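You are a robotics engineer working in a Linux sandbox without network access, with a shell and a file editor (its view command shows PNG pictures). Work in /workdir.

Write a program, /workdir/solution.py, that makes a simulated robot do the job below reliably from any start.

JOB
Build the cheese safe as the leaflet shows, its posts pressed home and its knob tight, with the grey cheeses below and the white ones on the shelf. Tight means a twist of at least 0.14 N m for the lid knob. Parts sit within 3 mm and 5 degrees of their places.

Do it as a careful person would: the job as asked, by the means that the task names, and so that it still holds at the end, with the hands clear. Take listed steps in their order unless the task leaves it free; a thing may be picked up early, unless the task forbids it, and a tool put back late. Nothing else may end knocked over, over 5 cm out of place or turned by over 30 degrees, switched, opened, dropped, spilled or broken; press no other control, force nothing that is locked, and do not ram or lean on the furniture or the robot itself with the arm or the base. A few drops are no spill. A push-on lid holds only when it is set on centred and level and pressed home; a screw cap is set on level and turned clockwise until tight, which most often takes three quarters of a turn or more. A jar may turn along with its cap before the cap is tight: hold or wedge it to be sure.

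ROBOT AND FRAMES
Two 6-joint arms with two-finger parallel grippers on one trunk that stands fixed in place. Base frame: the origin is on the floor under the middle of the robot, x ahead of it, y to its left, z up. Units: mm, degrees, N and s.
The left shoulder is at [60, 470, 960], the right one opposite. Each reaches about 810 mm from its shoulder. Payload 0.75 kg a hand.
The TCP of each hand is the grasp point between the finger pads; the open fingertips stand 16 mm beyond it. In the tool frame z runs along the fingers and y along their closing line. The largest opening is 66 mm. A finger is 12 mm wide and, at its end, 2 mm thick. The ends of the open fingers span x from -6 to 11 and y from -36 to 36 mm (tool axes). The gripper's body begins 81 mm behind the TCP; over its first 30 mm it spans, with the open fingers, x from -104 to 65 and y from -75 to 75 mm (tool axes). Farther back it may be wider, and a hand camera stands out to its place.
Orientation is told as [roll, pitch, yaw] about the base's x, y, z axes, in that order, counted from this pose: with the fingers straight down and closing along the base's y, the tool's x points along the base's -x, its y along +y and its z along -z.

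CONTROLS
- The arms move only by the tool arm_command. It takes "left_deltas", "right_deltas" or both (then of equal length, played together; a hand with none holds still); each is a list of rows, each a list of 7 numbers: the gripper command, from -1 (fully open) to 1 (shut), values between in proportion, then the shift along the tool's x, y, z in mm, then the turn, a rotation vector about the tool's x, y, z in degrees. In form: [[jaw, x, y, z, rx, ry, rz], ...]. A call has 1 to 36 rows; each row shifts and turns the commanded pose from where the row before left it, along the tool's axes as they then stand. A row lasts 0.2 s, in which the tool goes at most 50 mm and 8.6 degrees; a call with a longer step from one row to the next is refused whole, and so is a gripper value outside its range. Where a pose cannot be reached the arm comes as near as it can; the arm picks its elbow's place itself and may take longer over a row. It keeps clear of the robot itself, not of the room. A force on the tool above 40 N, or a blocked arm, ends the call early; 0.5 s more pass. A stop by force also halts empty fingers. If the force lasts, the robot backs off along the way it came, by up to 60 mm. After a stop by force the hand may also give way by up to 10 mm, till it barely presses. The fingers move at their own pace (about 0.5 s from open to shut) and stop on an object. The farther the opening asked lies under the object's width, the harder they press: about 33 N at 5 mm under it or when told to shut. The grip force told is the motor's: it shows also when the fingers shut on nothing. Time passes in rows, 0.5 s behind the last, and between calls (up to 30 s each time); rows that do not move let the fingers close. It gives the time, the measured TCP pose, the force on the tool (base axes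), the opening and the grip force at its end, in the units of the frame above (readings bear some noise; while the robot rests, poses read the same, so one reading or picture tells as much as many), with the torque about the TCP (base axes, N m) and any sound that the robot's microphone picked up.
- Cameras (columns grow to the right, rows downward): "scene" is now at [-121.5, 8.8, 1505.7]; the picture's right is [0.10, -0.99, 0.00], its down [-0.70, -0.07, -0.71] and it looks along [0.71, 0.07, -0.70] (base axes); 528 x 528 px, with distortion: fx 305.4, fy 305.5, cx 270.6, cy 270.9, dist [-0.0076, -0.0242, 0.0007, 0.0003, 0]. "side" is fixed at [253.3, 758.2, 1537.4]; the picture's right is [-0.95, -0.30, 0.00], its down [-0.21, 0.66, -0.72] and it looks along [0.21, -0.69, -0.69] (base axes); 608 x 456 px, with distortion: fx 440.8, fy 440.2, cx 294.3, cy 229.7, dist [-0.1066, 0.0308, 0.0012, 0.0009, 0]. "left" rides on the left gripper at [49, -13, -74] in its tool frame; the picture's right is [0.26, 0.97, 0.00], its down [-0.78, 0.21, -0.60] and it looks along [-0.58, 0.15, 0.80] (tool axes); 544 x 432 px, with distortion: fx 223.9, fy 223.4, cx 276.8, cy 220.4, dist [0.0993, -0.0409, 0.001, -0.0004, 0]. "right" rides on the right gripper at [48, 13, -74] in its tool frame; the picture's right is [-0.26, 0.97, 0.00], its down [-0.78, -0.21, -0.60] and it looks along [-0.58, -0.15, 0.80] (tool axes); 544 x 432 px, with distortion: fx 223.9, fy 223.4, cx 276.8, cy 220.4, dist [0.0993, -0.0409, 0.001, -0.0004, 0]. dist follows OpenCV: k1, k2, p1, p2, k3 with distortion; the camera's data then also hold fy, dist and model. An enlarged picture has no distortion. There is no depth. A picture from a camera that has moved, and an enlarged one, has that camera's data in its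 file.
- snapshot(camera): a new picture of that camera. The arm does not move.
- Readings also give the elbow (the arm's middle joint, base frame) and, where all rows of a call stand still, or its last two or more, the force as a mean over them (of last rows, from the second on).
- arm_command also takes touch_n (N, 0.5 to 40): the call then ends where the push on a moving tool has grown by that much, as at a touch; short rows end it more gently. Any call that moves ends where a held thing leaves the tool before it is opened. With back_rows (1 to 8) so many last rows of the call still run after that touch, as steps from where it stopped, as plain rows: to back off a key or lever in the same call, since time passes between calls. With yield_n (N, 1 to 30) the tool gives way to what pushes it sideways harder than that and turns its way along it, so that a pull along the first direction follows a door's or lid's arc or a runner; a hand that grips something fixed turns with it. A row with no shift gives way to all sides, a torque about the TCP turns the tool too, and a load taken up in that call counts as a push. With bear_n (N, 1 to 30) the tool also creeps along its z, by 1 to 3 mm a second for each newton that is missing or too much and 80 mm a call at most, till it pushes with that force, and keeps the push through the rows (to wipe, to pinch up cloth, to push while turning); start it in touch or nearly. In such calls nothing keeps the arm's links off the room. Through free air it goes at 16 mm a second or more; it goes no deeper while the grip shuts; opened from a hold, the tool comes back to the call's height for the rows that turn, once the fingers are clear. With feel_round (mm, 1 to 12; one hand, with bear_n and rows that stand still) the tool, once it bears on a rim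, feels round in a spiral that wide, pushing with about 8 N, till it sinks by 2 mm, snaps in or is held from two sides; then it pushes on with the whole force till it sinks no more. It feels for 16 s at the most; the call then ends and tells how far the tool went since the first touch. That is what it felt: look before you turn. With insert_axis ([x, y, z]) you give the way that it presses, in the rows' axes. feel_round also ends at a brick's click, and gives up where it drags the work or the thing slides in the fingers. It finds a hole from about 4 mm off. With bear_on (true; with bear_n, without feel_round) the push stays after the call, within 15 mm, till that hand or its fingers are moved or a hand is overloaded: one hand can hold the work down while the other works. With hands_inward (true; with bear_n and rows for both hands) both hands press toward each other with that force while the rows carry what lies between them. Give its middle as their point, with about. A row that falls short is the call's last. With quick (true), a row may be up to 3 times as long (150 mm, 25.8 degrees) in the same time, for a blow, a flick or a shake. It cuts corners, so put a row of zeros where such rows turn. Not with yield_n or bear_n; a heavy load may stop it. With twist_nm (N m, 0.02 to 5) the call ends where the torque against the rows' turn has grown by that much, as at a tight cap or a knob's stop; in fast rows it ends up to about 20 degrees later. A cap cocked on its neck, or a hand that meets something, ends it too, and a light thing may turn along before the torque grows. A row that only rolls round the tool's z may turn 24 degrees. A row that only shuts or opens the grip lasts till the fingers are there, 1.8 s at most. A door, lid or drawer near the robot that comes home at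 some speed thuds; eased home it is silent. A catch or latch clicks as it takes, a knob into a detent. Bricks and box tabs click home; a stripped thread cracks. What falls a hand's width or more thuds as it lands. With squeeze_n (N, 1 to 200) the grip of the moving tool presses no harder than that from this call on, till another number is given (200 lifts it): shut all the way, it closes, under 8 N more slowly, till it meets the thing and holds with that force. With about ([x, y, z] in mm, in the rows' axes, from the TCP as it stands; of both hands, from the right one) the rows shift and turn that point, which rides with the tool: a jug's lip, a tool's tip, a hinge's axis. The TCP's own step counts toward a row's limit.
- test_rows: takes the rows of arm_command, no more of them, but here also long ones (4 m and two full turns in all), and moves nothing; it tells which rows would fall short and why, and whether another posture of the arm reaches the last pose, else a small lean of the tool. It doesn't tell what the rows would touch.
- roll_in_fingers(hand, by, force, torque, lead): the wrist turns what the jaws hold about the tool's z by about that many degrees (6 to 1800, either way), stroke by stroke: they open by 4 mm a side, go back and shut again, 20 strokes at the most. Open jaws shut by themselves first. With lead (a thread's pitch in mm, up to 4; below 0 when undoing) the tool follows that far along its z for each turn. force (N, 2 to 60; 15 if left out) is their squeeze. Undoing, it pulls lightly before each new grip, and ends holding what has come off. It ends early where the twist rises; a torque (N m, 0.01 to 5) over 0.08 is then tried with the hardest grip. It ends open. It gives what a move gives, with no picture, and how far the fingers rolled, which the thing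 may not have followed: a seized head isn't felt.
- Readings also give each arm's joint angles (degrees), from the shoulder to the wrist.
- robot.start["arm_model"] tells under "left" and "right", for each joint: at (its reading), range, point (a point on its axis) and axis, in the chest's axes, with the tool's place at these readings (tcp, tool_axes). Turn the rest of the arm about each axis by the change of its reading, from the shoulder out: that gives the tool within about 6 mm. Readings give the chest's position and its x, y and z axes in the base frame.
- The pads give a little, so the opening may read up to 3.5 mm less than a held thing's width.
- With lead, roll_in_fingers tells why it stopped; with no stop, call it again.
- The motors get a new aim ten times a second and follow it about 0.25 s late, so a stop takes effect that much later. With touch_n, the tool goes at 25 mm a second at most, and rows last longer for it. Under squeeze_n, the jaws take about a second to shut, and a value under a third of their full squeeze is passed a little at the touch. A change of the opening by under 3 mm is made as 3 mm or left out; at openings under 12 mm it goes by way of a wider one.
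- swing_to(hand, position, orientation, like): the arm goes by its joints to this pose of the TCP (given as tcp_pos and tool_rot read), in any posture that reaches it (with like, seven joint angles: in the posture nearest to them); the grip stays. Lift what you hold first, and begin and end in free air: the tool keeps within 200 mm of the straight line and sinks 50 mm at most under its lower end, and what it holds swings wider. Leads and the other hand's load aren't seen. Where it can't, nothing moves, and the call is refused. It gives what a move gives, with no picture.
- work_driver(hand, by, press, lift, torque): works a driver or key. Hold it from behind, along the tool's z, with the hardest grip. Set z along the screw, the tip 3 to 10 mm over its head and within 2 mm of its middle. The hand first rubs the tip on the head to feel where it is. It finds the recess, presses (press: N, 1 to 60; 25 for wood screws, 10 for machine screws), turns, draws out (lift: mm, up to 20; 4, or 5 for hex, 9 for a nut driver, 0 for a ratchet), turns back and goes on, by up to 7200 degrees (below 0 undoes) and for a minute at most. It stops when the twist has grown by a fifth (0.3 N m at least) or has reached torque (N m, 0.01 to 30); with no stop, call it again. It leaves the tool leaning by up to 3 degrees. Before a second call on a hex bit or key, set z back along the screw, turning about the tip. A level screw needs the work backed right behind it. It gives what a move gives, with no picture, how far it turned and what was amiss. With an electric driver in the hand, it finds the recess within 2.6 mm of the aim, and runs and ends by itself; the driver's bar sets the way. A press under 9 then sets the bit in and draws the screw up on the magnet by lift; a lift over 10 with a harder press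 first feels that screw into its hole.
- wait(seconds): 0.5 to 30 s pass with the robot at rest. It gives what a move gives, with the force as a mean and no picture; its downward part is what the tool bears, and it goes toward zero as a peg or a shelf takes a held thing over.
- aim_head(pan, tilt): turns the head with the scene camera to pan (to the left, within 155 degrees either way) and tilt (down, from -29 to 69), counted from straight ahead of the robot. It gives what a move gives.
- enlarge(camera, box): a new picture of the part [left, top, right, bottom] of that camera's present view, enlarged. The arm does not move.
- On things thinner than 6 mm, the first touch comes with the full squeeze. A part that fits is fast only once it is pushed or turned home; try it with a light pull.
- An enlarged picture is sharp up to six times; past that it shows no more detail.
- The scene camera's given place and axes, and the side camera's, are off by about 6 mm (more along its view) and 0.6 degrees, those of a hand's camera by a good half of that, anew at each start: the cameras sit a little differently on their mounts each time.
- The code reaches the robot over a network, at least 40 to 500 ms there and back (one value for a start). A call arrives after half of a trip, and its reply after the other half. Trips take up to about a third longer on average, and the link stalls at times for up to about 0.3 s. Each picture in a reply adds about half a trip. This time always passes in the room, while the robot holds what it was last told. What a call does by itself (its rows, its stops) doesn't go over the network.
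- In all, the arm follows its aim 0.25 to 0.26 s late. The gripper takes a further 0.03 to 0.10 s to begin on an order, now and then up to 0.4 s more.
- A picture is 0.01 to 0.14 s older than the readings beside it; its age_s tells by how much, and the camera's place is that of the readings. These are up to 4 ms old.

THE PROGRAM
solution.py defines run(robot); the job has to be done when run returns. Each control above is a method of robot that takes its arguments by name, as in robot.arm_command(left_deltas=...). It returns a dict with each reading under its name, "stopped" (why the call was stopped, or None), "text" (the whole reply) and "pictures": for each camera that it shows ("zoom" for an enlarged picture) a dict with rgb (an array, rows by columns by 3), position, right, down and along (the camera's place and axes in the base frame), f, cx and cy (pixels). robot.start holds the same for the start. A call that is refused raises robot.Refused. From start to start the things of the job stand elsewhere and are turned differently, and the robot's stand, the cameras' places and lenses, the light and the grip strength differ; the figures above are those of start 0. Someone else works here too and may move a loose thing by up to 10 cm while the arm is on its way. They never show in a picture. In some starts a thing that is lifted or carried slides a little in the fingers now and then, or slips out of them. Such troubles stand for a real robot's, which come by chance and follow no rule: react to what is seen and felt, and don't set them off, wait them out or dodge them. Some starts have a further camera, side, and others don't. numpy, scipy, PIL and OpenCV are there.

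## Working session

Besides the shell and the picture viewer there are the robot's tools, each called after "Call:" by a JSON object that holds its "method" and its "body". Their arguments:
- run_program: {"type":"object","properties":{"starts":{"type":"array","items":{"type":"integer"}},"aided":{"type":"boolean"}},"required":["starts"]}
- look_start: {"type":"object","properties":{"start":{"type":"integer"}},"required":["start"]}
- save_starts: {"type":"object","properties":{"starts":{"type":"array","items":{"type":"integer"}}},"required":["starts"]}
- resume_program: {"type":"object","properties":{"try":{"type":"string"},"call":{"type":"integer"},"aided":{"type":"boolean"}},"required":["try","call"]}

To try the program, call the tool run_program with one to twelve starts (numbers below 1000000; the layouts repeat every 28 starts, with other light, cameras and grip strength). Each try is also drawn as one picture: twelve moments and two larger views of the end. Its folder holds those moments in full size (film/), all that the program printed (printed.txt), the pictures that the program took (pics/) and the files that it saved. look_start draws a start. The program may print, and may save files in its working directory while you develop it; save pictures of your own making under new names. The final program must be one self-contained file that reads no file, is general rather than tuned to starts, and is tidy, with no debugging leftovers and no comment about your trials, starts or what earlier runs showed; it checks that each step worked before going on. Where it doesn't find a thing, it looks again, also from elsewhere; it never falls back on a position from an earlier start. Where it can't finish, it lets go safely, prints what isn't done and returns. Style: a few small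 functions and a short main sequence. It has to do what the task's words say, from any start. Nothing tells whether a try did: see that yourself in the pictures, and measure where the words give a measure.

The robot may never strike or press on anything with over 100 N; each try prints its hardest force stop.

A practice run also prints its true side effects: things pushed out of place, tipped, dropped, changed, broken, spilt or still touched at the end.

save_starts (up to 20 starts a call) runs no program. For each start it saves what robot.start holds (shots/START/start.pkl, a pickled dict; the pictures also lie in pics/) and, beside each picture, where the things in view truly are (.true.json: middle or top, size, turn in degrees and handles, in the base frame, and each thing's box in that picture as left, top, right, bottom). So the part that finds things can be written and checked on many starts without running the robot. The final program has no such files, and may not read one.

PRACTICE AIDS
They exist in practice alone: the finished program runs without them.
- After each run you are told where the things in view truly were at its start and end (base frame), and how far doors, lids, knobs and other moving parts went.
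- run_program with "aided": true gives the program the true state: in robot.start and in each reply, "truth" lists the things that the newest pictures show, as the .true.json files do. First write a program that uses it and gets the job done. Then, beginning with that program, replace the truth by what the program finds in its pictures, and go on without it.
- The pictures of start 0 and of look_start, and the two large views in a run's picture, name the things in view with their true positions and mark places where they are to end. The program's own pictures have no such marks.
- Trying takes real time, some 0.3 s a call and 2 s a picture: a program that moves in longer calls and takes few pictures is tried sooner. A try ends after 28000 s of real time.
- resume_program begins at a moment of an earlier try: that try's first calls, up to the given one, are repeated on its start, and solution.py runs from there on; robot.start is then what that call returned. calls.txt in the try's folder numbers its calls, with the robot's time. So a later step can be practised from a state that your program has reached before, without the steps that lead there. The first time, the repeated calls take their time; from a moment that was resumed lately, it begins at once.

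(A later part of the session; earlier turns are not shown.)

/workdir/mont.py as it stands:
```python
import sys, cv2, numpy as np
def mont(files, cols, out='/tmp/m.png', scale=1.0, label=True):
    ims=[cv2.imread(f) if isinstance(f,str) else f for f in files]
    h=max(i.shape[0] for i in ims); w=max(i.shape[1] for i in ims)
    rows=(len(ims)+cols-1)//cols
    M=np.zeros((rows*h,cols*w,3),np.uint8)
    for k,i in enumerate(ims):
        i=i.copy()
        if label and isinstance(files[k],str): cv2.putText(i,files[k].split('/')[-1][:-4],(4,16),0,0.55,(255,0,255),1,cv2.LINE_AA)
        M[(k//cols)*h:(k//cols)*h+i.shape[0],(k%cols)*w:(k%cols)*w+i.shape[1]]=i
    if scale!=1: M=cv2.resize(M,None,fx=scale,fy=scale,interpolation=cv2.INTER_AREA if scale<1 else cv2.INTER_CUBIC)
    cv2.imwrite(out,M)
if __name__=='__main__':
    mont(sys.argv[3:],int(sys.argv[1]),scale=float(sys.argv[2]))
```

Call:
{"method": "run_program", "body": {"starts": [0,1,2,3,4,6,7,22], "aided": true}}

```text
start 0: the program ran to its end; ended at 573 s after 348 calls; force stops 0; side effects: goat grey is still touched; picture: runs/017_start0/film.png
truly, at the start (base frame, mm): cheese safe base middle [560.0, 80.0, 805.0], turned -90.0 degrees; end panel middle [596.0, 300.0, 848.0], turned -90.0 degrees; long panel middle [665.0, 330.0, 848.0], turned -90.0 degrees; end panel middle [596.0, -140.0, 848.0], turned -90.0 degrees; long panel middle [665.0, -170.0, 848.0], turned -90.0 degrees; slatted shelf middle [475.0, 445.0, 805.0], turned 0.0 degrees; grey goat cheese middle [538.0, 254.0, 800.0], turned -178.0 degrees; grey goat cheese middle [422.0, 335.0, 800.0], turned -90.0 degrees; white goat cheese middle [414.0, 222.0, 800.0], turned 175.0 degrees; white goat cheese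 middle [510.0, 335.0, 800.0], turned -90.0 degrees; cheese safe lid middle [454.0, -175.0, 797.0], turned -95.0 degrees; corner post middle [405.0, 170.0, 857.0], turned 180.0 degrees; corner post middle [405.0, 110.0, 857.0], turned 180.0 degrees; corner post middle [405.0, 50.0, 857.0], turned 180.0 degrees; corner post middle [405.0, -10.0, 857.0], turned 180.0 degrees; lid knob middle [597.0, -270.0, 802.0], turned 153.0 degrees
truly, at the end (base frame, mm): cheese safe base middle [519.0, 80.0, 805.0], turned -90.0 degrees; end panel middle [597.0, 300.0, 848.0], turned -90.0 degrees; long panel middle [665.0, 330.0, 848.0], turned -90.0 degrees; end panel middle [597.0, -140.0, 848.0], turned -90.0 degrees; long panel middle [665.0, -170.0, 848.0], turned -90.0 degrees; slatted shelf middle [475.0, 445.0, 805.0], turned 0.0 degrees; grey goat cheese middle [520.0, 122.0, 859.0], turned -79.0 degrees; grey goat cheese middle [520.0, 35.0, 842.0], turned 130.0 degrees; white goat cheese middle [414.0, 222.0, 800.0], turned 175.0 degrees; white goat cheese middle [510.0, 335.0, 800.0], turned -90.0 degrees; cheese safe lid middle [454.0, -175.0, 797.0], turned -95.0 degrees; corner post middle [584.0, 175.0, 883.0], turned -90.0 degrees; corner post middle [454.0, 176.0, 883.0], turned 179.0 degrees; corner post middle [453.0, -14.0, 883.0], turned -179.0 degrees; corner post middle [583.0, -15.0, 884.0], turned 89.0 degrees; lid knob middle [597.0, -270.0, 802.0], turned 153.0 degrees
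grey1 RuntimeError(Trouble('there is no clear way'))

start 1: the program ran to its end; ended at 536 s after 328 calls; force stops 0; side effects: none; picture: runs/017_start1/film.png
truly, at the start (base frame, mm): cheese safe base middle [560.0, 130.0, 805.0], turned -90.0 degrees; end panel middle [596.0, 350.0, 848.0], turned -90.0 degrees; long panel middle [665.0, 380.0, 848.0], turned -90.0 degrees; end panel middle [596.0, -90.0, 848.0], turned -90.0 degrees; long panel middle [665.0, -120.0, 848.0], turned -90.0 degrees; slatted shelf middle [475.0, 495.0, 805.0], turned 0.0 degrees; grey goat cheese middle [510.0, 300.0, 800.0], turned -90.0 degrees; grey goat cheese middle [387.0, 379.0, 800.0], turned 71.0 degrees; white goat cheese middle [411.0, 282.0, 800.0], turned -90.0 degrees; white goat cheese middle [510.0, 385.0, 800.0], turned -90.0 degrees; cheese safe lid middle [468.0, -165.0, 797.0], turned -90.0 degrees; corner post middle [405.0, 220.0, 857.0], turned 180.0 degrees; corner post middle [405.0, 160.0, 857.0], turned 180.0 degrees; corner post middle [405.0, 100.0, 857.0], turned 180.0 degrees; corner post middle [405.0, 40.0, 857.0], turned 180.0 degrees; lid knob middle [620.0, -292.0, 802.0], turned 72.0 degrees
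truly, at the end (base frame, mm): cheese safe base middle [520.0, 133.0, 805.0], turned -91.0 degrees; end panel middle [596.0, 350.0, 848.0], turned -90.0 degrees; long panel middle [665.0, 380.0, 848.0], turned -90.0 degrees; end panel middle [596.0, -90.0, 848.0], turned -90.0 degrees; long panel middle [665.0, -120.0, 848.0], turned -90.0 degrees; slatted shelf middle [475.0, 495.0, 805.0], turned 0.0 degrees; grey goat cheese middle [510.0, 300.0, 800.0], turned -90.0 degrees; grey goat cheese middle [513.0, 85.0, 842.0], turned 83.0 degrees; white goat cheese middle [411.0, 282.0, 800.0], turned -90.0 degrees; white goat cheese middle [510.0, 385.0, 800.0], turned -90.0 degrees; cheese safe lid middle [468.0, -165.0, 797.0], turned -90.0 degrees; corner post middle [586.0, 227.0, 883.0], turned -91.0 degrees; corner post middle [584.0, 37.0, 883.0], turned -91.0 degrees; corner post middle [456.0, 229.0, 883.0], turned 179.0 degrees; corner post middle [454.0, 39.0, 883.0], turned 179.0 degrees; lid knob middle [620.0, -292.0, 802.0], turned 72.0 degrees
grey0 RuntimeError(Trouble('stopped in row 31 (left hand): the held thing left the too

start 2: the program ran to its end; ended at 1002 s after 662 calls; force stops 0; side effects: safe shelf is still touched; picture: runs/017_start2/film.png
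truly, at the start (base frame, mm): cheese safe base middle [560.0, 30.0, 805.0], turned -90.0 degrees; end panel middle [596.0, 250.0, 848.0], turned -90.0 degrees; long panel middle [665.0, 280.0, 848.0], turned -90.0 degrees; end panel middle [596.0, -190.0, 848.0], turned -90.0 degrees; long panel middle [665.0, -220.0, 848.0], turned -90.0 degrees; slatted shelf middle [475.0, 395.0, 805.0], turned 0.0 degrees; grey goat cheese middle [499.0, 204.0, 800.0], turned -131.0 degrees; grey goat cheese middle [422.0, 285.0, 800.0], turned -90.0 degrees; white goat cheese middle [422.0, 200.0, 800.0], turned -90.0 degrees; white goat cheese middle [510.0, 285.0, 800.0], turned -90.0 degrees; cheese safe lid middle [468.0, -265.0, 797.0], turned -90.0 degrees; corner post middle [405.0, 120.0, 857.0], turned -180.0 degrees; corner post middle [405.0, 60.0, 857.0], turned -180.0 degrees; corner post middle [405.0, 0.0, 857.0], turned -180.0 degrees; corner post middle [405.0, -60.0, 857.0], turned -180.0 degrees; lid knob middle [600.0, -395.0, 802.0], turned 153.0 degrees
truly, at the end (base frame, mm): cheese safe base middle [513.0, 24.0, 805.0], turned -93.0 degrees; end panel middle [517.0, 115.0, 890.0], turned -3.0 degrees; long panel middle [665.0, 280.0, 848.0], turned -90.0 degrees; end panel middle [509.0, -67.0, 890.0], turned 177.0 degrees; long panel middle [665.0, -220.0, 848.0], turned -90.0 degrees; slatted shelf middle [513.0, 23.0, 993.0], turned 87.0 degrees; grey goat cheese middle [516.0, 69.0, 842.0], turned -54.0 degrees; grey goat cheese middle [511.0, -22.0, 842.0], turned 168.0 degrees; white goat cheese middle [422.0, 200.0, 800.0], turned -90.0 degrees; white goat cheese middle [510.0, 285.0, 800.0], turned -90.0 degrees; cheese safe lid middle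 [468.0, -265.0, 797.0], turned -90.0 degrees; corner post middle [582.0, 116.0, 884.0], turned -93.0 degrees; corner post middle [452.0, 122.0, 883.0], turned 177.0 degrees; corner post middle [443.0, -68.0, 883.0], turned 87.0 degrees; corner post middle [573.0, -74.0, 883.0], turned 87.0 degrees; lid knob middle [600.0, -395.0, 802.0], turned 153.0 degrees
shelf RuntimeError(Trouble('the shelf does not go in'))

start 3: the program ran to its end; ended at 1201 s after 703 calls; force stops 0; side effects: safe shelf is still touched; picture: runs/017_start3/film.png
truly, at the start (base frame, mm): cheese safe base middle [560.0, 30.0, 805.0], turned -90.0 degrees; end panel middle [596.0, 250.0, 848.0], turned -90.0 degrees; long panel middle [665.0, 280.0, 848.0], turned -90.0 degrees; end panel middle [596.0, -190.0, 848.0], turned -90.0 degrees; long panel middle [665.0, -220.0, 848.0], turned -90.0 degrees; slatted shelf middle [475.0, 395.0, 805.0], turned 0.0 degrees; grey goat cheese middle [510.0, 200.0, 800.0], turned -90.0 degrees; grey goat cheese middle [422.0, 302.0, 800.0], turned -94.0 degrees; white goat cheese middle [418.0, 236.0, 800.0], turned -176.0 degrees; white goat cheese middle [510.0, 285.0, 800.0], turned -90.0 degrees; cheese safe lid middle [461.0, -328.0, 797.0], turned -87.0 degrees; corner post middle [405.0, 120.0, 857.0], turned 180.0 degrees; corner post middle [405.0, 60.0, 857.0], turned 180.0 degrees; corner post middle [405.0, 0.0, 857.0], turned 180.0 degrees; corner post middle [405.0, -60.0, 857.0], turned 180.0 degrees; lid knob middle [605.0, -345.0, 802.0], turned 180.0 degrees
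truly, at the end (base frame, mm): cheese safe base middle [520.0, 31.0, 805.0], turned -90.0 degrees; end panel middle [519.0, 122.0, 890.0], turned 0.0 degrees; long panel middle [665.0, 280.0, 848.0], turned -90.0 degrees; end panel middle [521.0, -60.0, 890.0], turned -180.0 degrees; long panel middle [665.0, -220.0, 848.0], turned -90.0 degrees; slatted shelf middle [518.0, 28.0, 989.0], turned 90.0 degrees; grey goat cheese middle [521.0, 75.0, 842.0], turned 0.0 degrees; grey goat cheese middle [522.0, -14.0, 842.0], turned -123.0 degrees; white goat cheese middle [418.0, 236.0, 800.0], turned -176.0 degrees; white goat cheese middle [510.0, 285.0, 800.0], turned -90.0 degrees; cheese safe lid middle [461.0, -328.0, 797.0], turned -87.0 degrees; corner post middle [584.0, 126.0, 883.0], turned -90.0 degrees; corner post middle [454.0, 126.0, 883.0], turned -180.0 degrees; corner post middle [455.0, -64.0, 883.0], turned 89.0 degrees; corner post middle [585.0, -64.0, 883.0], turned 90.0 degrees; lid knob middle [605.0, -345.0, 802.0], turned 180.0 degrees
shelf RuntimeError(Trouble('the shelf does not go in'))

start 4: the program ran to its end; ended at 1021 s after 692 calls; force stops 0; side effects: safe shelf is still touched; picture: runs/017_start4/film.png
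truly, at the start (base frame, mm): cheese safe base middle [560.0, 30.0, 805.0], turned -90.0 degrees; end panel middle [596.0, 250.0, 848.0], turned -90.0 degrees; long panel middle [665.0, 280.0, 848.0], turned -90.0 degrees; end panel middle [596.0, -190.0, 848.0], turned -90.0 degrees; long panel middle [665.0, -220.0, 848.0], turned -90.0 degrees; slatted shelf middle [475.0, 395.0, 805.0], turned 0.0 degrees; grey goat cheese middle [535.0, 197.0, 800.0], turned -145.0 degrees; grey goat cheese middle [391.0, 269.0, 800.0], turned -96.0 degrees; white goat cheese middle [422.0, 200.0, 800.0], turned -90.0 degrees; white goat cheese middle [510.0, 285.0, 800.0], turned -90.0 degrees; cheese safe lid middle [485.0, -216.0, 797.0], turned -88.0 degrees; corner post middle [405.0, 120.0, 857.0], turned 180.0 degrees; corner post middle [405.0, 60.0, 857.0], turned 180.0 degrees; corner post middle [405.0, 0.0, 857.0], turned 180.0 degrees; corner post middle [405.0, -60.0, 857.0], turned 180.0 degrees; lid knob middle [566.0, -373.0, 802.0], turned 100.0 degrees
truly, at the end (base frame, mm): cheese safe base middle [514.0, 32.0, 805.0], turned -90.0 degrees; end panel middle [513.0, 123.0, 890.0], turned 0.0 degrees; long panel middle [665.0, 280.0, 848.0], turned -90.0 degrees; end panel middle [515.0, -59.0, 890.0], turned -180.0 degrees; long panel middle [665.0, -220.0, 848.0], turned -90.0 degrees; slatted shelf middle [512.0, 32.0, 992.0], turned -89.0 degrees; grey goat cheese middle [515.0, 77.0, 842.0], turned -135.0 degrees; grey goat cheese middle [514.0, -13.0, 842.0], turned 154.0 degrees; white goat cheese middle [422.0, 200.0, 800.0], turned -90.0 degrees; white goat cheese middle [510.0, 285.0, 800.0], turned -90.0 degrees; cheese safe lid middle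 [485.0, -216.0, 797.0], turned -88.0 degrees; corner post middle [579.0, 127.0, 884.0], turned -90.0 degrees; corner post middle [449.0, 127.0, 883.0], turned 180.0 degrees; corner post middle [450.0, -63.0, 883.0], turned 90.0 degrees; corner post middle [580.0, -63.0, 883.0], turned 90.0 degrees; lid knob middle [566.0, -373.0, 802.0], turned 100.0 degrees
shelf RuntimeError(Trouble('the shelf does not go in'))

start 6: the program ran to its end; ended at 567 s after 335 calls; force stops 0; side effects: goat grey is still touched; picture: runs/017_start6/film.png
truly, at the start (base frame, mm): cheese safe base middle [560.0, -20.0, 805.0], turned -90.0 degrees; end panel middle [596.0, 200.0, 848.0], turned -90.0 degrees; long panel middle [665.0, 230.0, 848.0], turned -90.0 degrees; end panel middle [596.0, -240.0, 848.0], turned -90.0 degrees; long panel middle [665.0, -270.0, 848.0], turned -90.0 degrees; slatted shelf middle [475.0, 345.0, 805.0], turned 0.0 degrees; grey goat cheese middle [510.0, 150.0, 800.0], turned -90.0 degrees; grey goat cheese middle [443.0, 237.0, 800.0], turned -90.0 degrees; white goat cheese middle [412.0, 133.0, 800.0], turned 126.0 degrees; white goat cheese middle [510.0, 235.0, 800.0], turned -90.0 degrees; cheese safe lid middle [459.0, -396.0, 797.0], turned -100.0 degrees; corner post middle [405.0, 70.0, 857.0], turned 180.0 degrees; corner post middle [405.0, 10.0, 857.0], turned 180.0 degrees; corner post middle [405.0, -50.0, 857.0], turned 180.0 degrees; corner post middle [405.0, -110.0, 857.0], turned 180.0 degrees; lid knob middle [595.0, -448.0, 802.0], turned 90.0 degrees
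truly, at the end (base frame, mm): cheese safe base middle [519.0, -20.0, 805.0], turned -90.0 degrees; end panel middle [596.0, 200.0, 848.0], turned -90.0 degrees; long panel middle [665.0, 230.0, 848.0], turned -90.0 degrees; end panel middle [596.0, -240.0, 848.0], turned -90.0 degrees; long panel middle [665.0, -270.0, 848.0], turned -90.0 degrees; slatted shelf middle [475.0, 345.0, 805.0], turned 0.0 degrees; grey goat cheese middle [511.0, 149.0, 841.0], turned -90.0 degrees; grey goat cheese middle [520.0, -66.0, 842.0], turned -131.0 degrees; white goat cheese middle [412.0, 133.0, 800.0], turned 126.0 degrees; white goat cheese middle [510.0, 235.0, 800.0], turned -90.0 degrees; cheese safe lid middle [459.0, -396.0, 797.0], turned -100.0 degrees; corner post middle [584.0, 75.0, 883.0], turned -90.0 degrees; corner post middle [454.0, 75.0, 884.0], turned -90.0 degrees; corner post middle [454.0, -115.0, 883.0], turned 89.0 degrees; corner post middle [584.0, -115.0, 883.0], turned 89.0 degrees; lid knob middle [595.0, -448.0, 802.0], turned 90.0 degrees
grey1 RuntimeError(Trouble('there is no clear way'))

start 7: the program ran to its end; ended at 503 s after 304 calls; force stops 0; side effects: none; picture: runs/017_start7/film.png
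truly, at the start (base frame, mm): cheese safe base middle [560.0, 30.0, 805.0], turned -90.0 degrees; end panel middle [596.0, 250.0, 848.0], turned -90.0 degrees; long panel middle [665.0, 280.0, 848.0], turned -90.0 degrees; end panel middle [596.0, -190.0, 848.0], turned -90.0 degrees; long panel middle [665.0, -220.0, 848.0], turned -90.0 degrees; slatted shelf middle [475.0, 395.0, 805.0], turned 0.0 degrees; grey goat cheese middle [510.0, 200.0, 800.0], turned -90.0 degrees; grey goat cheese middle [452.0, 291.0, 800.0], turned -4.0 degrees; white goat cheese middle [422.0, 200.0, 800.0], turned -90.0 degrees; white goat cheese middle [532.0, 269.0, 800.0], turned 87.0 degrees; cheese safe lid middle [468.0, -265.0, 797.0], turned -90.0 degrees; corner post middle [405.0, 120.0, 857.0], turned 180.0 degrees; corner post middle [405.0, 60.0, 857.0], turned 180.0 degrees; corner post middle [405.0, 0.0, 857.0], turned 180.0 degrees; corner post middle [405.0, -60.0, 857.0], turned 180.0 degrees; lid knob middle [605.0, -345.0, 802.0], turned 180.0 degrees
truly, at the end (base frame, mm): cheese safe base middle [519.0, 30.0, 805.0], turned -91.0 degrees; end panel middle [596.0, 250.0, 848.0], turned -90.0 degrees; long panel middle [665.0, 280.0, 848.0], turned -90.0 degrees; end panel middle [596.0, -190.0, 848.0], turned -90.0 degrees; long panel middle [665.0, -220.0, 848.0], turned -90.0 degrees; slatted shelf middle [475.0, 395.0, 805.0], turned 0.0 degrees; grey goat cheese middle [510.0, 200.0, 800.0], turned -90.0 degrees; grey goat cheese middle [460.0, 256.0, 800.0], turned -5.0 degrees; white goat cheese middle [422.0, 200.0, 800.0], turned -90.0 degrees; white goat cheese middle [532.0, 269.0, 800.0], turned 87.0 degrees; cheese safe lid middle [468.0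, -265.0, 797.0], turned -90.0 degrees; corner post middle [586.0, 124.0, 883.0], turned -91.0 degrees; corner post middle [456.0, 127.0, 883.0], turned 178.0 degrees; corner post middle [452.0, -63.0, 883.0], turned 88.0 degrees; corner post middle [582.0, -66.0, 883.0], turned 89.0 degrees; lid knob middle [605.0, -345.0, 802.0], turned 180.0 degrees
grey0 RuntimeError(Trouble('the fingers missed the grey cheese'))

start 22: the program ran to its end; ended at 574 s after 338 calls; force stops 0; side effects: goat grey is still touched; picture: runs/017_start22/film.png
truly, at the start (base frame, mm): cheese safe base middle [560.0, -70.0, 805.0], turned -90.0 degrees; end panel middle [596.0, 150.0, 848.0], turned -90.0 degrees; long panel middle [665.0, 180.0, 848.0], turned -90.0 degrees; end panel middle [596.0, -290.0, 848.0], turned -90.0 degrees; long panel middle [665.0, -320.0, 848.0], turned -90.0 degrees; slatted shelf middle [475.0, 295.0, 805.0], turned 0.0 degrees; grey goat cheese middle [510.0, 100.0, 800.0], turned -90.0 degrees; grey goat cheese middle [373.0, 168.0, 800.0], turned 168.0 degrees; white goat cheese middle [422.0, 100.0, 800.0], turned -90.0 degrees; white goat cheese middle [516.0, 205.0, 800.0], turned -84.0 degrees; cheese safe lid middle [431.0, -407.0, 797.0], turned 85.0 degrees; corner post middle [405.0, 20.0, 857.0], turned 180.0 degrees; corner post middle [405.0, -40.0, 857.0], turned 180.0 degrees; corner post middle [405.0, -100.0, 857.0], turned 180.0 degrees; corner post middle [405.0, -160.0, 857.0], turned 180.0 degrees; lid knob middle [571.0, -417.0, 802.0], turned -69.0 degrees
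truly, at the end (base frame, mm): cheese safe base middle [518.0, -72.0, 805.0], turned -91.0 degrees; end panel middle [596.0, 150.0, 848.0], turned -90.0 degrees; long panel middle [665.0, 180.0, 848.0], turned -90.0 degrees; end panel middle [596.0, -290.0, 848.0], turned -90.0 degrees; long panel middle [665.0, -320.0, 848.0], turned -90.0 degrees; slatted shelf middle [475.0, 295.0, 805.0], turned 0.0 degrees; grey goat cheese middle [511.0, 101.0, 839.0], turned -90.0 degrees; grey goat cheese middle [514.0, -120.0, 842.0], turned 77.0 degrees; white goat cheese middle [422.0, 100.0, 800.0], turned -90.0 degrees; white goat cheese middle [516.0, 205.0, 800.0], turned -84.0 degrees; cheese safe lid middle [431.0, -407.0, 797.0], turned 85.0 degrees; corner post middle [584.0, 22.0, 884.0], turned -91.0 degrees; corner post middle [454.0, 24.0, 884.0], turned 180.0 degrees; corner post middle [451.0, -166.0, 883.0], turned 179.0 degrees; corner post middle [581.0, -168.0, 883.0], turned 88.0 degrees; lid knob middle [571.0, -417.0, 802.0], turned -69.0 degrees
grey1 RuntimeError(Trouble('there is no clear way'))
```

```bash
cd /workdir; for s in 0 6; do echo == $s; grep -n "no clear way" -B14 runs/017_start$s/log.txt | cut -c1-190 | head -22; done; echo == 1;  grep -n "left the too" -B9 runs/017_start1/log.txt | cut -c1-200 | head -12; echo == 7; grep -n "TROUBLE" -B12 runs/017_start7/log.txt | cut -c1-220 | head -16
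```

```text
== 0
447- 336  536.3 > choose
448- 336  536.3 PLAN grey cheese left final cost 4.1 grip [-1.46  1.74 26.24] tilt 36 roll 0 head -50 50 spare 186 24 slide 0
449- 338  547.7   move r 23 at [ 408.4 -686.7 1133.7] err [-2.22  2.38 -1.43] [ 0.14  0.2  -0.31] F [ 0.1 -0.7 -1.5] op 65.7  
450- 338  547.7 > grasp
451- 339  555.4   move l 33 at [529.7 264.7 883.8] err [ 0.93 -0.03  1.75] [-0.08  0.01 -0.25] F [0.6 0.2 1.8] op 64.0  
452- 340  555.4   fit ['l221'] base:100/0.84 end p:191/0.59 long :25/0.80 grey :57/0.46 post:180/0.92 post:60/0.92 | hand(3.3,1.1) | chi 14
453- 341  557.2   move l 3 at [532.8 260.4 847.4] err [0.33 0.18 0.48] [-0.07  0.05  0.05] F [0.  0.2 0.5] op 64.0  
454- 342  557.2   fit ['l221'] base:74/0.88 end p:129/0.40 long :26/0.77 grey :62/0.76 white:22/0.18 post:220/0.97 post:18/0.89 post:7/0.71 | hand(1.7,0.4) | chi 22
455- 343  559.0   move l 4 at [536.7 255.2 812. ] err [ 0.5  -0.51  0.69] [-0.01 -0.06 -0.17] F [-3.3  0.5  1.5] op 64.0  
456- 345  563.3   move l 4 at [537.9 253.7 851.6] err [-0.77 -0.66 -0.55] [-0.13  0.27  0.09] F [-0.8 -0.1 -2.7] op 48.1  {'free': False}
457- 346  563.3   fit ['l221'] base:68/0.94 end p:92/0.43 white:7/0.43 post:219/0.97 post:15/1.00 |  | chi 5
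458- 346  563.3   fit ['l221'] grey :63/0.78 | grey (2.0,0.8) | chi 2
459- 346  563.3 > put_in
460- 348  572.7   move l 36 at [522.1 116.  869.4] err [ 4.41 -7.38 -0.09] [-1.65 -1.42 -1.28] F [ 0.5 -0.5 -0.1] op 48.1  
461: 348  572.7 TROUBLE there is no clear way plan.slide))
462-    ~~~~~~~~~~~^^^^^^^^^^^^^^^^^^^^^^^^^^^^^^^^^^^^^^^^^^^^^^^^^^^^
463-  File "solution.py", line 958, in watch
464-    self.travel(other, min(spots, key=lambda spot: spot[0])[1])
465-    ~~~~~~~~~~~^^^^^^^^^^^^^^^^^^^^^^^^^^^^^^^^^^^^^^^^^^^^^^^^
466-  File "solution.py", line 945, in travel
467-    arm.follow(route(arm, self.room(arm.load, self.other(arm).parts), arm.chain.joints(tool)))
468-               ~~~~~^^^^^^^^^^^^^^^^^^^^^^^^^^^^^^^^^^^^^^^^^^^^^^^^^^^^^^^^^^^^^^^^^^^^^^^^^
== 6
434- 323  543.2 > grasp
435- 325  555.8   move l 52 at [504.5 163.8 880.6] err [-0.12 -0.9  -0.2 ] [-0.2  -0.03 -0.21] F [ 0.5 -1.4  1.7] op 64.3  
436- 326  555.8   fit ['l221'] base:97/0.95 end p:107/0.55 shelf:208/0.81 grey :38/1.00 white:13/0.92 white:34/1.00 post:7/0.57 post:182/0.90 | hand(2.0,0.2) | chi 4
437- 327  557.7   move l 3 at [506.9 160.1 845.1] err [ 0.64 -0.1   0.55] [-0.09 -0.33  0.02] F [ 1.  -0.7  1.2] op 64.3  
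438- 328  557.7   fit ['l221'] base:78/0.94 end p:113/0.31 shelf:134/0.89 grey :45/0.93 white:14/0.93 white:46/1.00 post:129/0.89 | hand(0.7,0.2) | chi 7
439- 328  557.7   fit ['l221'] base:76/0.95 shelf:137/0.88 grey :44/0.93 white:14/0.93 white:45/1.00 post:125/0.88 |  | chi 2
440- 329  559.8   move l 4 at [507.8 156.2 806.4] err [-0.07  0.43 -1.84] [-0.01  0.06 -0.07] F [-0.8  0.8  0.6] op 64.3  
441- 330  561.0   move l 1 at [509.5 153.8 809.6] err [ 1.65 -2.    1.32] [-0.18 -0.04 -0.14] F [ 0.8 -0.7 -1.8] op 64.3  
442- 331  562.0   move l 1 at [509.  154.5 809.1] err [ 1.22 -1.32  0.83] [-0.24 -0.15 -0.11] F [ 3.1 -1.4 -2.3] op 64.3  
443- 332  563.0   move l 1 at [508.4 155.1 807.9] err [ 0.55 -0.72 -0.31] [-0.03 -0.15 -0.07] F [ 3.6 -0.9 -1.3] op 64.3  
444- 334  566.9   move l 4 at [508.2 154.5 848.3] err [ 0.43 -0.73  0.34] [-0.24 -0.23 -0.3 ] F [ 1.  -0.1 -2.4] op 47.8  {'free': False}
445- 335  566.9   fit ['l221'] base:89/0.93 end p:108/0.47 shelf:116/0.87 white:14/1.00 white:29/0.97 post:134/0.88 |  | chi 5
446- 335  566.9   fit ['l221'] grey :61/0.89 | grey (2.9,1.3) | chi 4
447- 335  566.9 > put_in
448: 335  566.9 TROUBLE there is no clear way n(bench, plan)
449-    ~~~~~~^^^^^^^^^^^^^
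450-  File "solution.py", line 1404, in wrapper
451-    out = fn(*a, **k)
452-  File "solution.py", line 1169, in put_in
453-    bench.travel(arm, plan.tool(plan.rim + HOVER))
454-    ~~~~~~~~~~~~^^^^^^^^^^^^^^^^^^^^^^^^^^^^^^^^^^
455-  File "solution.py", line 945, in travel
== 1
424- 319  518.9   fit ['l221'] shelf:177/0.88 grey :29/0.76 grey :50/0.98 white:34/1.00 white:18/1.00 |  | chi 1
425- 320  520.4   move l 3 at [382.7 385.4 803.2] err [-5.22 -0.46 -3.34] [0.03 1.06 0.16] F [0.  0.5 0.1] op 63.8  
426- 321  521.4   move l 1 at [386.7 385.6 808.5] err [-1.27 -0.3   1.96] [ 0.11 -0.13  0.25] F [-0.4  0.7 -0.7] op 63.8  
427- 322  522.5   move l 1 at [386.2 386.4 805.2] err [-1.79  0.56 -1.35] [ 0.29  0.25 -0.33] F [-0.5  0.1  1.5] op 63.8  
428- 323  523.5   move l 1 at [387.2 386.2 808. ] err [-0.8   0.27  1.46] [ 0.21 -0.15 -0.35] F [-0.5  0.6 -1.3] op 63.8  
429- 325  527.8   move l 4 at [387.6 386.3 848.4] err [-1.13  0.76 -0.62] [0.33 0.11 0.05] F [ 0.  -0.7 -2.2] op 47.9  {'free': False}
430- 326  527.8   fit ['l221'] shelf:150/0.91 grey :42/0.81 white:41/1.00 white:20/1.00 |  | chi 1
431- 326  527.8   fit ['l221'] grey :61/0.92 | grey (5.2,2.4) | chi 12
432- 326  527.8 > put_in
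433: 327  535.4 TEXT arm_command stopped in row 31 (left hand): the held thing left the tool; the commanded pose is now the measured one ['heard: thud', 'stopped in row 31 (left hand): the held thing 
434: 328  536.2 TROUBLE stopped in row 31 (left hand): the held thing left the tool; the commanded pose is now the measured one e(arm, self.room(arm.load, self.other(arm).parts), arm.chain.joints(tool
435-    ~~~~~~~~~~^^^^^^^^^^^^^^^^^^^^^^^^^^^^^^^^^^^^^^^^^^^^^^^^^^^^^^^^^^^^^^^^^^^^^^^^^^^^^^^^
== 7
390- 293  464.2 STEP grey0
391- 293  464.2 > choose
392- 293  464.2 PLAN grey cheese left final cost 2.0 grip [-1.34  7.6  21.67] tilt 44 roll 180 head -80 -91 spare 237 34 slide 0
393- 295  477.6   move r 51 at [ 410.8 -686.4 1137.3] err [0.19 2.7  2.19] [ 0.06 -0.43  0.49] F [ 0.4 -0.6 -0.8] op 44.0  
394- 295  477.6 > grasp
395- 297  492.1   move l 36 at [448.2 310.  872.9] err [-0.49 -2.59 -2.11] [-0.3  -0.01 -0.39] F [-0.1  0.   0.7] op 63.7  
396- 298  492.1   fit ['l221'] base:37/0.95 end p:101/0.53 shelf:220/0.84 grey :38/0.76 grey :40/1.00 white:38/1.00 white:35/0.97 post:16/0.50 | hand(2.2,0.9) | chi 9
397- 299  494.0   move l 3 at [451.2 304.5 840.9] err [ 1.33 -1.18  0.33] [-0.32 -0.56 -0.36] F [-2.7 -0.5  1.6] op 63.7  
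398- 300  494.0   fit ['l221'] base:18/0.94 end p:15/0.47 shelf:220/0.89 grey :37/0.62 grey :47/0.98 white:45/1.00 white:55/1.00 | hand(1.0,0.5) | chi 13
399- 301  496.0   move l 3 at [450.3 297.5 805.3] err [-0.79 -1.1  -0.52] [-0.27 -0.11 -0.37] F [1.2 1.2 1.7] op 63.7  
400- 302  497.0   move l 1 at [452.7 297.2 805.7] err [ 1.58 -1.4  -0.13] [-0.41 -0.01  0.29] F [-0.5  0.  -1.3] op 63.7  
401- 303  498.2   move l 1 at [451.9 298.3 805.3] err [ 0.83 -0.37 -0.53] [-0.21  0.04  0.89] F [ 1.9  0.1 -1.7] op 63.7  
402: 304  503.1 TROUBLE the fingers missed the grey cheese Traceback (most recent call last):
```

```bash
cd /workdir; ls runs/017_start7/ov | tail -4;  ls runs/017_start7/film; python3 mont.py 3 0.45 runs/017_start7/ov/0298.jpg runs/017_start7/ov/0300.jpg runs/017_start7/film/11* runs/017_start1/ov/0326.jpg runs/017_start6/ov/0328.jpg runs/017_start0/ov/0342.jpg; tail -5 runs/017_start7/calls.txt | cut -c1-250; grep -n "slip\|slid\|moved" runs/017_start*/printed.txt | head
```

```text
0291.jpg
0293.jpg
0298.jpg
0300.jpg
00_0s.png
01_14s.png
02_42s.png
03_80s.png
04_112s.png
05_132s.png
06_177s.png
07_217s.png
08_273s.png
09_341s.png
10_403s.png
11_503s.png
300 494.2 s enlarge
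301 496.0 s arm_command
302 497.0 s arm_command
303 498.2 s arm_command
304 503.1 s arm_command
```

View /tmp/m.png

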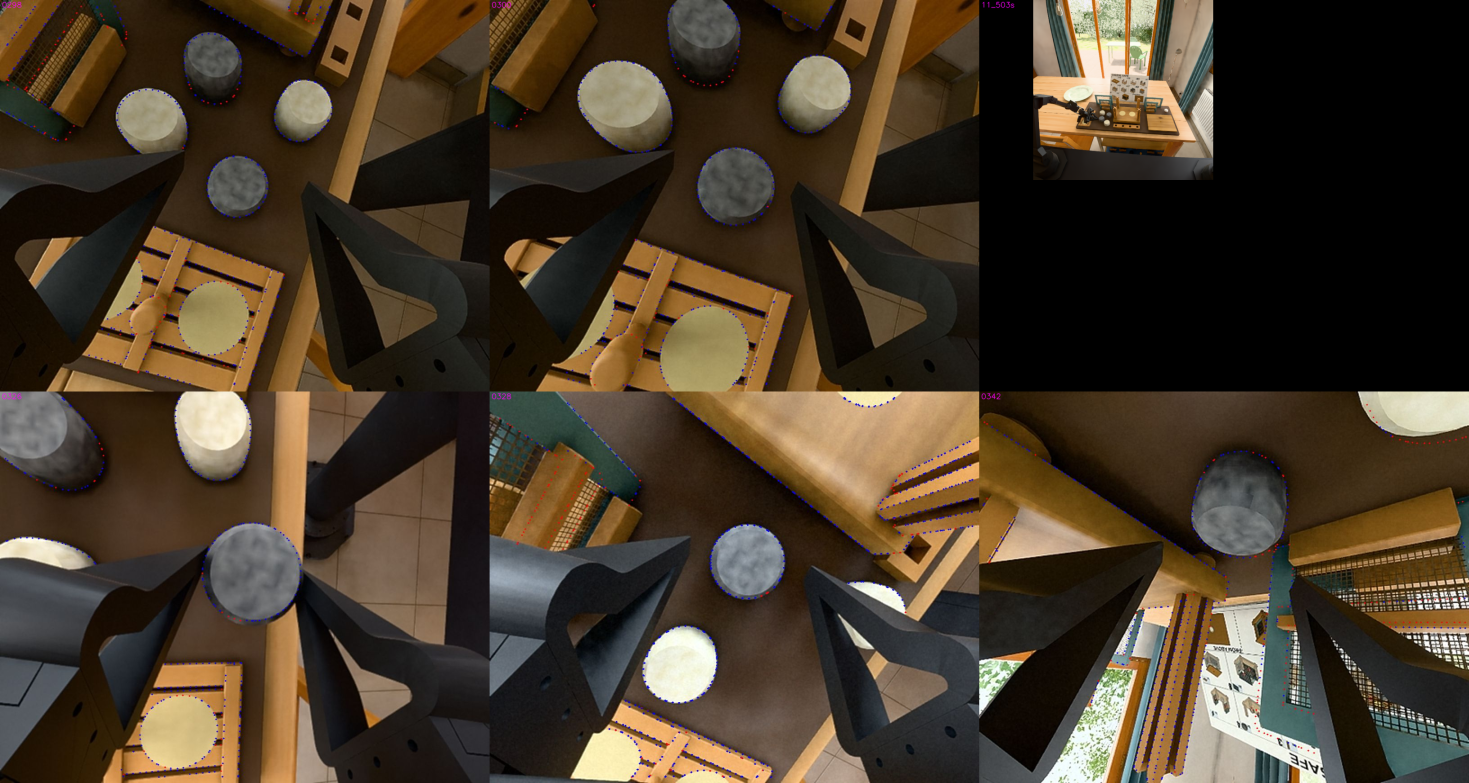

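```bash
cd /workdir; grep -h "MOVED" runs/017_start*/log.txt; for s in 3 4; do echo == $s; awk '/STEP shelf/,0' runs/017_start$s/log.txt | grep -E "PLAN|REL|TRUE|fit.*shelf:[0-9/.]* \|" | cut -c1-175 | head -24; done
```

```text
== 3
 511  922.1 PLAN shelf left final cost 1.2 grip [ 1.07  6.06 34.67] tilt 40 roll 180 head -100 -10 spare 163 64 slide 0
 521  951.2   fit ['l221'] shelf:220/0.81 | shelf(0.5,0.4) | chi 0
 528  977.5   fit ['l221', 's1640', 'r501'] shelf:644/0.78 | shelf(0.6,0.5) | chi 3
 535  984.9   fit ['l221', 's1640', 'r498'] shelf:644/0.78 |  | chi 2
 539  989.0   fit ['l221', 's1646', 'r501'] shelf:655/0.80 |  | chi 2
 546  996.9   fit ['l221', 's1644', 'r501'] shelf:642/0.83 |  | chi 2
 551 1002.1   fit ['l221', 's1646', 'r501'] shelf:660/0.82 |  | chi 1
 553 1007.3 REL None () [ 0.21 -0.21 69.22  0.09  0.18  0.02]
 553 1007.3    TRUE in base [  0.   1. 154.] tilt 0 yaw 0.0 | believed [  0.2   0.3 154.2] | base [520.0, 31.0, 805.0] -90.0 [520.   30.9 828.3]
 557 1008.9   fit ['l221', 's1660', 'r511'] shelf:632/0.80 | shelf(0.3,0.5) | chi 6
 557 1008.9 REL True (np.int64(59),) [ 1.12 -1.02 58.75 -0.51 -0.3  -0.06]
 557 1008.9    TRUE in base [  0.   1. 143.] tilt 1 yaw 0.0 | believed [  0.8   1.  143.7] | base [520.0, 31.0, 805.0] -90.0 [520.   30.8 828.2]
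 561 1013.1   fit ['l221', 's1678', 'r523'] shelf:636/0.79 |  | chi 3
 561 1013.1 REL True (np.int64(46),) [ 2.16 -1.94 47.2  -0.06 -0.07  0.34]
 561 1013.1    TRUE in base [  1.   2. 132.] tilt 0 yaw 1.0 | believed [  1.9   2.1 132.2] | base [520.0, 31.0, 805.0] -90.0 [520.   30.9 828.2]
 565 1018.1   fit ['l221', 's1724', 'r551'] shelf:622/0.79 | shelf(0.6,0.4) | chi 9
 565 1018.1 REL True (np.int64(16),) [ 0.85 -0.63 16.9  -0.39  0.49 -0.12]
 565 1018.1    TRUE in base [ -1.   1. 102.] tilt 1 yaw 0.0 | believed [  0.5   1.  101.9] | base [520.0, 31.0, 805.0] -90.0 [519.9  30.8 828.2]
 569 1022.8   fit ['l221', 's1744', 'r567'] shelf:602/0.81 | shelf(0.7,1.3) | chi 5
 573 1029.1   fit ['l221', 's1744', 'r566'] shelf:596/0.80 | shelf(0.8,1.4) | chi 3
 577 1035.9   fit ['l221', 's1744', 'r565'] shelf:609/0.81 | shelf(0.9,1.0) | chi 4
 581 1042.3   fit ['l221', 's1744', 'r567'] shelf:600/0.80 | shelf(0.3,0.8) | chi 5
 585 1049.0   fit ['l221', 's1744', 'r567'] shelf:599/0.81 | shelf(0.5,0.9) | chi 5
 585 1049.0 REL False (np.float64(-1.0),) [-0.62  0.54  3.99  0.18  0.08 -0.49]
== 4
 500  787.7 PLAN shelf left final cost 1.2 grip [-2.11 -5.78 34.67] tilt 40 roll 180 head 70 -20 spare 186 78 slide 0
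 512  821.7   fit ['l221'] shelf:220/0.84 | shelf(0.8,0.7) | chi 0
 519  841.6   fit ['l221', 's1610', 'r512'] shelf:660/0.80 | shelf(0.7,1.0) | chi 8
 525  846.5   fit ['l221', 's1614', 'r523'] shelf:660/0.80 |  | chi 3
 532  853.0   fit ['l221', 's1614', 'r524'] shelf:660/0.80 |  | chi 2
 539  859.2   fit ['l221', 's1616', 'r524'] shelf:660/0.79 |  | chi 3
 544  863.3   fit ['l221', 's1616', 'r523'] shelf:660/0.80 |  | chi 2
 544  863.3 REL None () [ 0.   -0.21 71.29 -0.04 -0.21 -0.  ]
 544  863.3    TRUE in base [ -2.   0. 157.] tilt 0 yaw 0.0 | believed [ -0.2   0.1 156.3] | base [518.0, 29.0, 805.0] -90.0 [517.2  29.6 826.7]
 548  866.9   fit ['l221', 's1630', 'r534'] shelf:660/0.82 |  | chi 3
 548  866.9 REL True (np.int64(59),) [ 1.63 -1.17 59.46 -0.1  -0.42 -0.4 ]
 548  866.9    TRUE in base [ -3.  -1. 145.] tilt 1 yaw 0.0 | believed [ -1.1  -1.5 144.5] | base [518.0, 29.0, 805.0] -90.0 [517.1  29.4 826.7]
 552  870.1   fit ['l221', 's1647', 'r546'] shelf:660/0.80 | shelf(0.9,0.5) | chi 4
 552  870.1 REL True (np.int64(46),) [ 2.07 -1.25 46.96 -0.02 -0.74 -0.58]
 552  870.1    TRUE in base [ -3.  -1. 132.] tilt 0 yaw 0.0 | believed [ -1.2  -1.8 132. ] | base [518.0, 29.0, 805.0] -90.0 [517.3  29.7 826.7]
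 556  874.1   fit ['l221', 's1688', 'r572'] shelf:647/0.79 | shelf(0.7,0.7) | chi 5
 556  874.1 REL True (np.int64(16),) [-0.25 -1.27 15.61  0.09 -0.04  0.05]
 556  874.1    TRUE in base [ -3.   1. 101.] tilt 0 yaw 0.0 | believed [ -1.3   0.3 100.6] | base [518.0, 29.0, 805.0] -90.0 [517.1  29.6 826.6]
 560  877.7   fit ['l221', 's1710', 'r572'] shelf:627/0.78 | shelf(0.5,0.7) | chi 3
 564  883.3   fit ['l221', 's1710', 'r572'] shelf:627/0.78 | shelf(0.2,0.7) | chi 2
 568  888.6   fit ['l221', 's1710', 'r572'] shelf:626/0.77 | shelf(0.4,0.7) | chi 3
 572  893.8   fit ['l221', 's1710', 'r572'] shelf:620/0.75 | shelf(0.7,0.7) | chi 3
 576  899.2   fit ['l221', 's1710', 'r572'] shelf:628/0.75 | shelf(0.2,0.6) | chi 3
 576  899.2 REL False (np.float64(-1.0),) [ 1.06 -1.    3.74 -0.22 -0.08 -0.13]
```

```bash
cd /workdir; grep -h -B7 "MOVED" runs/016_start{0,2}/log.txt | grep -v "^ *\(File\|~\|raise\|sight\|out =\|grasp\|take\|\^\)" | cut -c1-170;  for s in 0 2; do grep -h -B6 "TROUBLE" runs/016_start$s/log.txt | head -7| cut -c1-170; done; for s in 2 3 4; do awk '/STEP shelf/,0' runs/017_start$s/log.txt | grep -A1 "REL False" | head -2 | cut -c1-150; done; cat dev/shapefit.py
```

```text
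sol.Trouble: the grey cheese is not where it was

 207  423.6   move l 22 at [ 406.5  689.1 1134.3] err [-4.18  0.04 -0.8 ] [0.52 0.45 0.18] F [ 0.3  0.  -1.9] op 64.0  
 210  423.6 TILES [(874.0, 798.9, 192.9, (528, 528, 3)), (913.8, 283.9, 191.8, (528, 528, 3)), (883.9, -235.7, 192.5, (528, 528, 3))]
 211  423.6 MOVED base [521.68  80.96 827.28] [524.  73. 826.]
--
sol.Trouble: the grey cheese is not where it was

 184  398.7   move l 37 at [ 412.3  689.1 1136.8] err [ 1.66 -0.01  1.64] [-0.   -0.21 -0.36] F [ 0.   0.5 -1.5] op 63.9  
 187  398.7 TILES [(893.4, 800.1, 297.1, (528, 528, 3)), (930.0, 283.8, 296.8, (528, 528, 3)), (902.7, -236.5, 297.2, (528, 528, 3))]
 188  398.7 MOVED base [516.94  27.82 831.55] [522.  21. 826.]
 188  398.7 MOVED grey cheese [422.41 285.24 788.69] [399. 304. 784.]
 203  405.0 > choose
 203  405.0 PLAN grey cheese left final cost 4.5 grip [-1.46  1.74 26.24] tilt 36 roll 0 head -50 51 spare 186 21 slide 0
 203  405.0 > grasp
 204  414.0   move l 33 at [527.8 265.5 882.6] err [-0.64  0.72  0.28] [0.32 0.05 0.11] F [ 0.9 -0.7  1.3] op 64.0  
 205  414.0   fit ['l221'] base:104/0.75 end p:172/0.51 long :27/0.56 grey :55/0.31 white:16/0.25 post:174/0.85 post:61/0.87 post:20/0.40 | hand(5.1,1.8) base(0.8,0.2) po
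 205  414.0   fit ['l221'] base:100/0.91 end p:176/0.43 long :26/0.88 post:172/0.93 post:58/0.88 | left(0.6,0.1) hand(6.3,0.8) | chi 19
 205  414.0 TROUBLE the grey cheese is not where it was Traceback (most recent call last):
 178  371.6 PLAN grey cheese left final cost 1.8 grip [-7.6  -1.34 21.67] tilt 44 roll 180 head 10 -91 spare 303 33 slide 0
 180  385.3   move r 51 at [ 410.4 -689.1 1134.1] err [-0.23  0.   -1.09] [-0.25  0.03  0.2 ] F [-0.4 -0.3 -2. ] op 43.7  
 180  385.3 > grasp
 181  388.3   move l 11 at [381.6 277.8 847.5] err [1.01 0.1  1.1 ] [-0.14  0.06 -0.07] F [ 0.5 -1.5 -1.5] op 63.9  
 182  388.3   fit ['l221'] base:54/0.63 end p:17/0.18 shelf:220/0.90 grey :45/0.73 grey :47/0.02 white:22/1.00 white:44/1.00 post:5/0.20 | hand(1.5,0.7) | chi 19
 182  388.3   fit ['l221'] base:53/0.60 shelf:220/0.89 grey :46/0.72 white:21/1.00 white:43/1.00 | hand(1.6,0.7) | chi 18
 182  388.3 TROUBLE the grey cheese is not where it was Traceback (most recent call last):
 555  888.1 REL False (np.float64(-1.0),) [-0.71 -0.87  4.01  0.06  0.08 -0.6 ]
 555  888.1    TRUE in base [ 0.1 -1.  89. ] tilt 0 yaw 0.0 | believed [ 0.9 -0.7 89. ] | base [513.0, 24.0, 805.0] -93.0 [513.1  23.5 829.1]
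 585 1049.0 REL False (np.float64(-1.0),) [-0.62  0.54  3.99  0.18  0.08 -0.49]
 585 1049.0    TRUE in base [-2. -1. 89.] tilt 0 yaw 0.0 | believed [-0.5 -0.6 89. ] | base [520.0, 31.0, 805.0] -90.0 [519.6  30.8 828.5]
 576  899.2 REL False (np.float64(-1.0),) [ 1.06 -1.    3.74 -0.22 -0.08 -0.13]
 576  899.2    TRUE in base [-1. -1. 89.] tilt 0 yaw 0.0 | believed [-0.9 -1.  88.7] | base [517.0, 29.0, 805.0] -90.0 [516.9  29.9 826.7]
exec(open('/workdir/dev/vis.py').read())
import inspect
def defaults(fn): return {k:p.default for k,p in inspect.signature(fn).parameters.items()}
def lik(views,bodies,allb,sig=1.2):
    tot=0;n=0
    for v in views:
        for b in bodies:
            m=Marks(v,b,allb,gap=5,most=600)
            if len(m.own)<3: continue
            px,nn,_=m.linear([])
            o,s=v.crossings(px,nn,8)
            L=(s*(np.exp(-(o/sig)**2/2)+.3*np.exp(-(o/sig/3)**2/2))).max(1)
            tot+=L.sum();n+=len(L)
    return tot/max(n,1)
def tune(fn,par,keys,views,bodies,allb,span=2,n=9):
    for k in keys:
        vals=par[k]+np.linspace(-span,span,n); sc=[]
        for x in vals:
            try:
                sh=fn(**{**par,k:x})
                for b in bodies: b.shape=sh
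                sc.append(lik(views,bodies,allb))
            except Exception as e: sc.append(0)
        par[k]=round(float(vals[int(np.argmax(sc))]),2)
    sh=fn(**par)
    for b in bodies: b.shape=sh
    print(fn.__name__,par,round(max(sc),3),flush=True)
```

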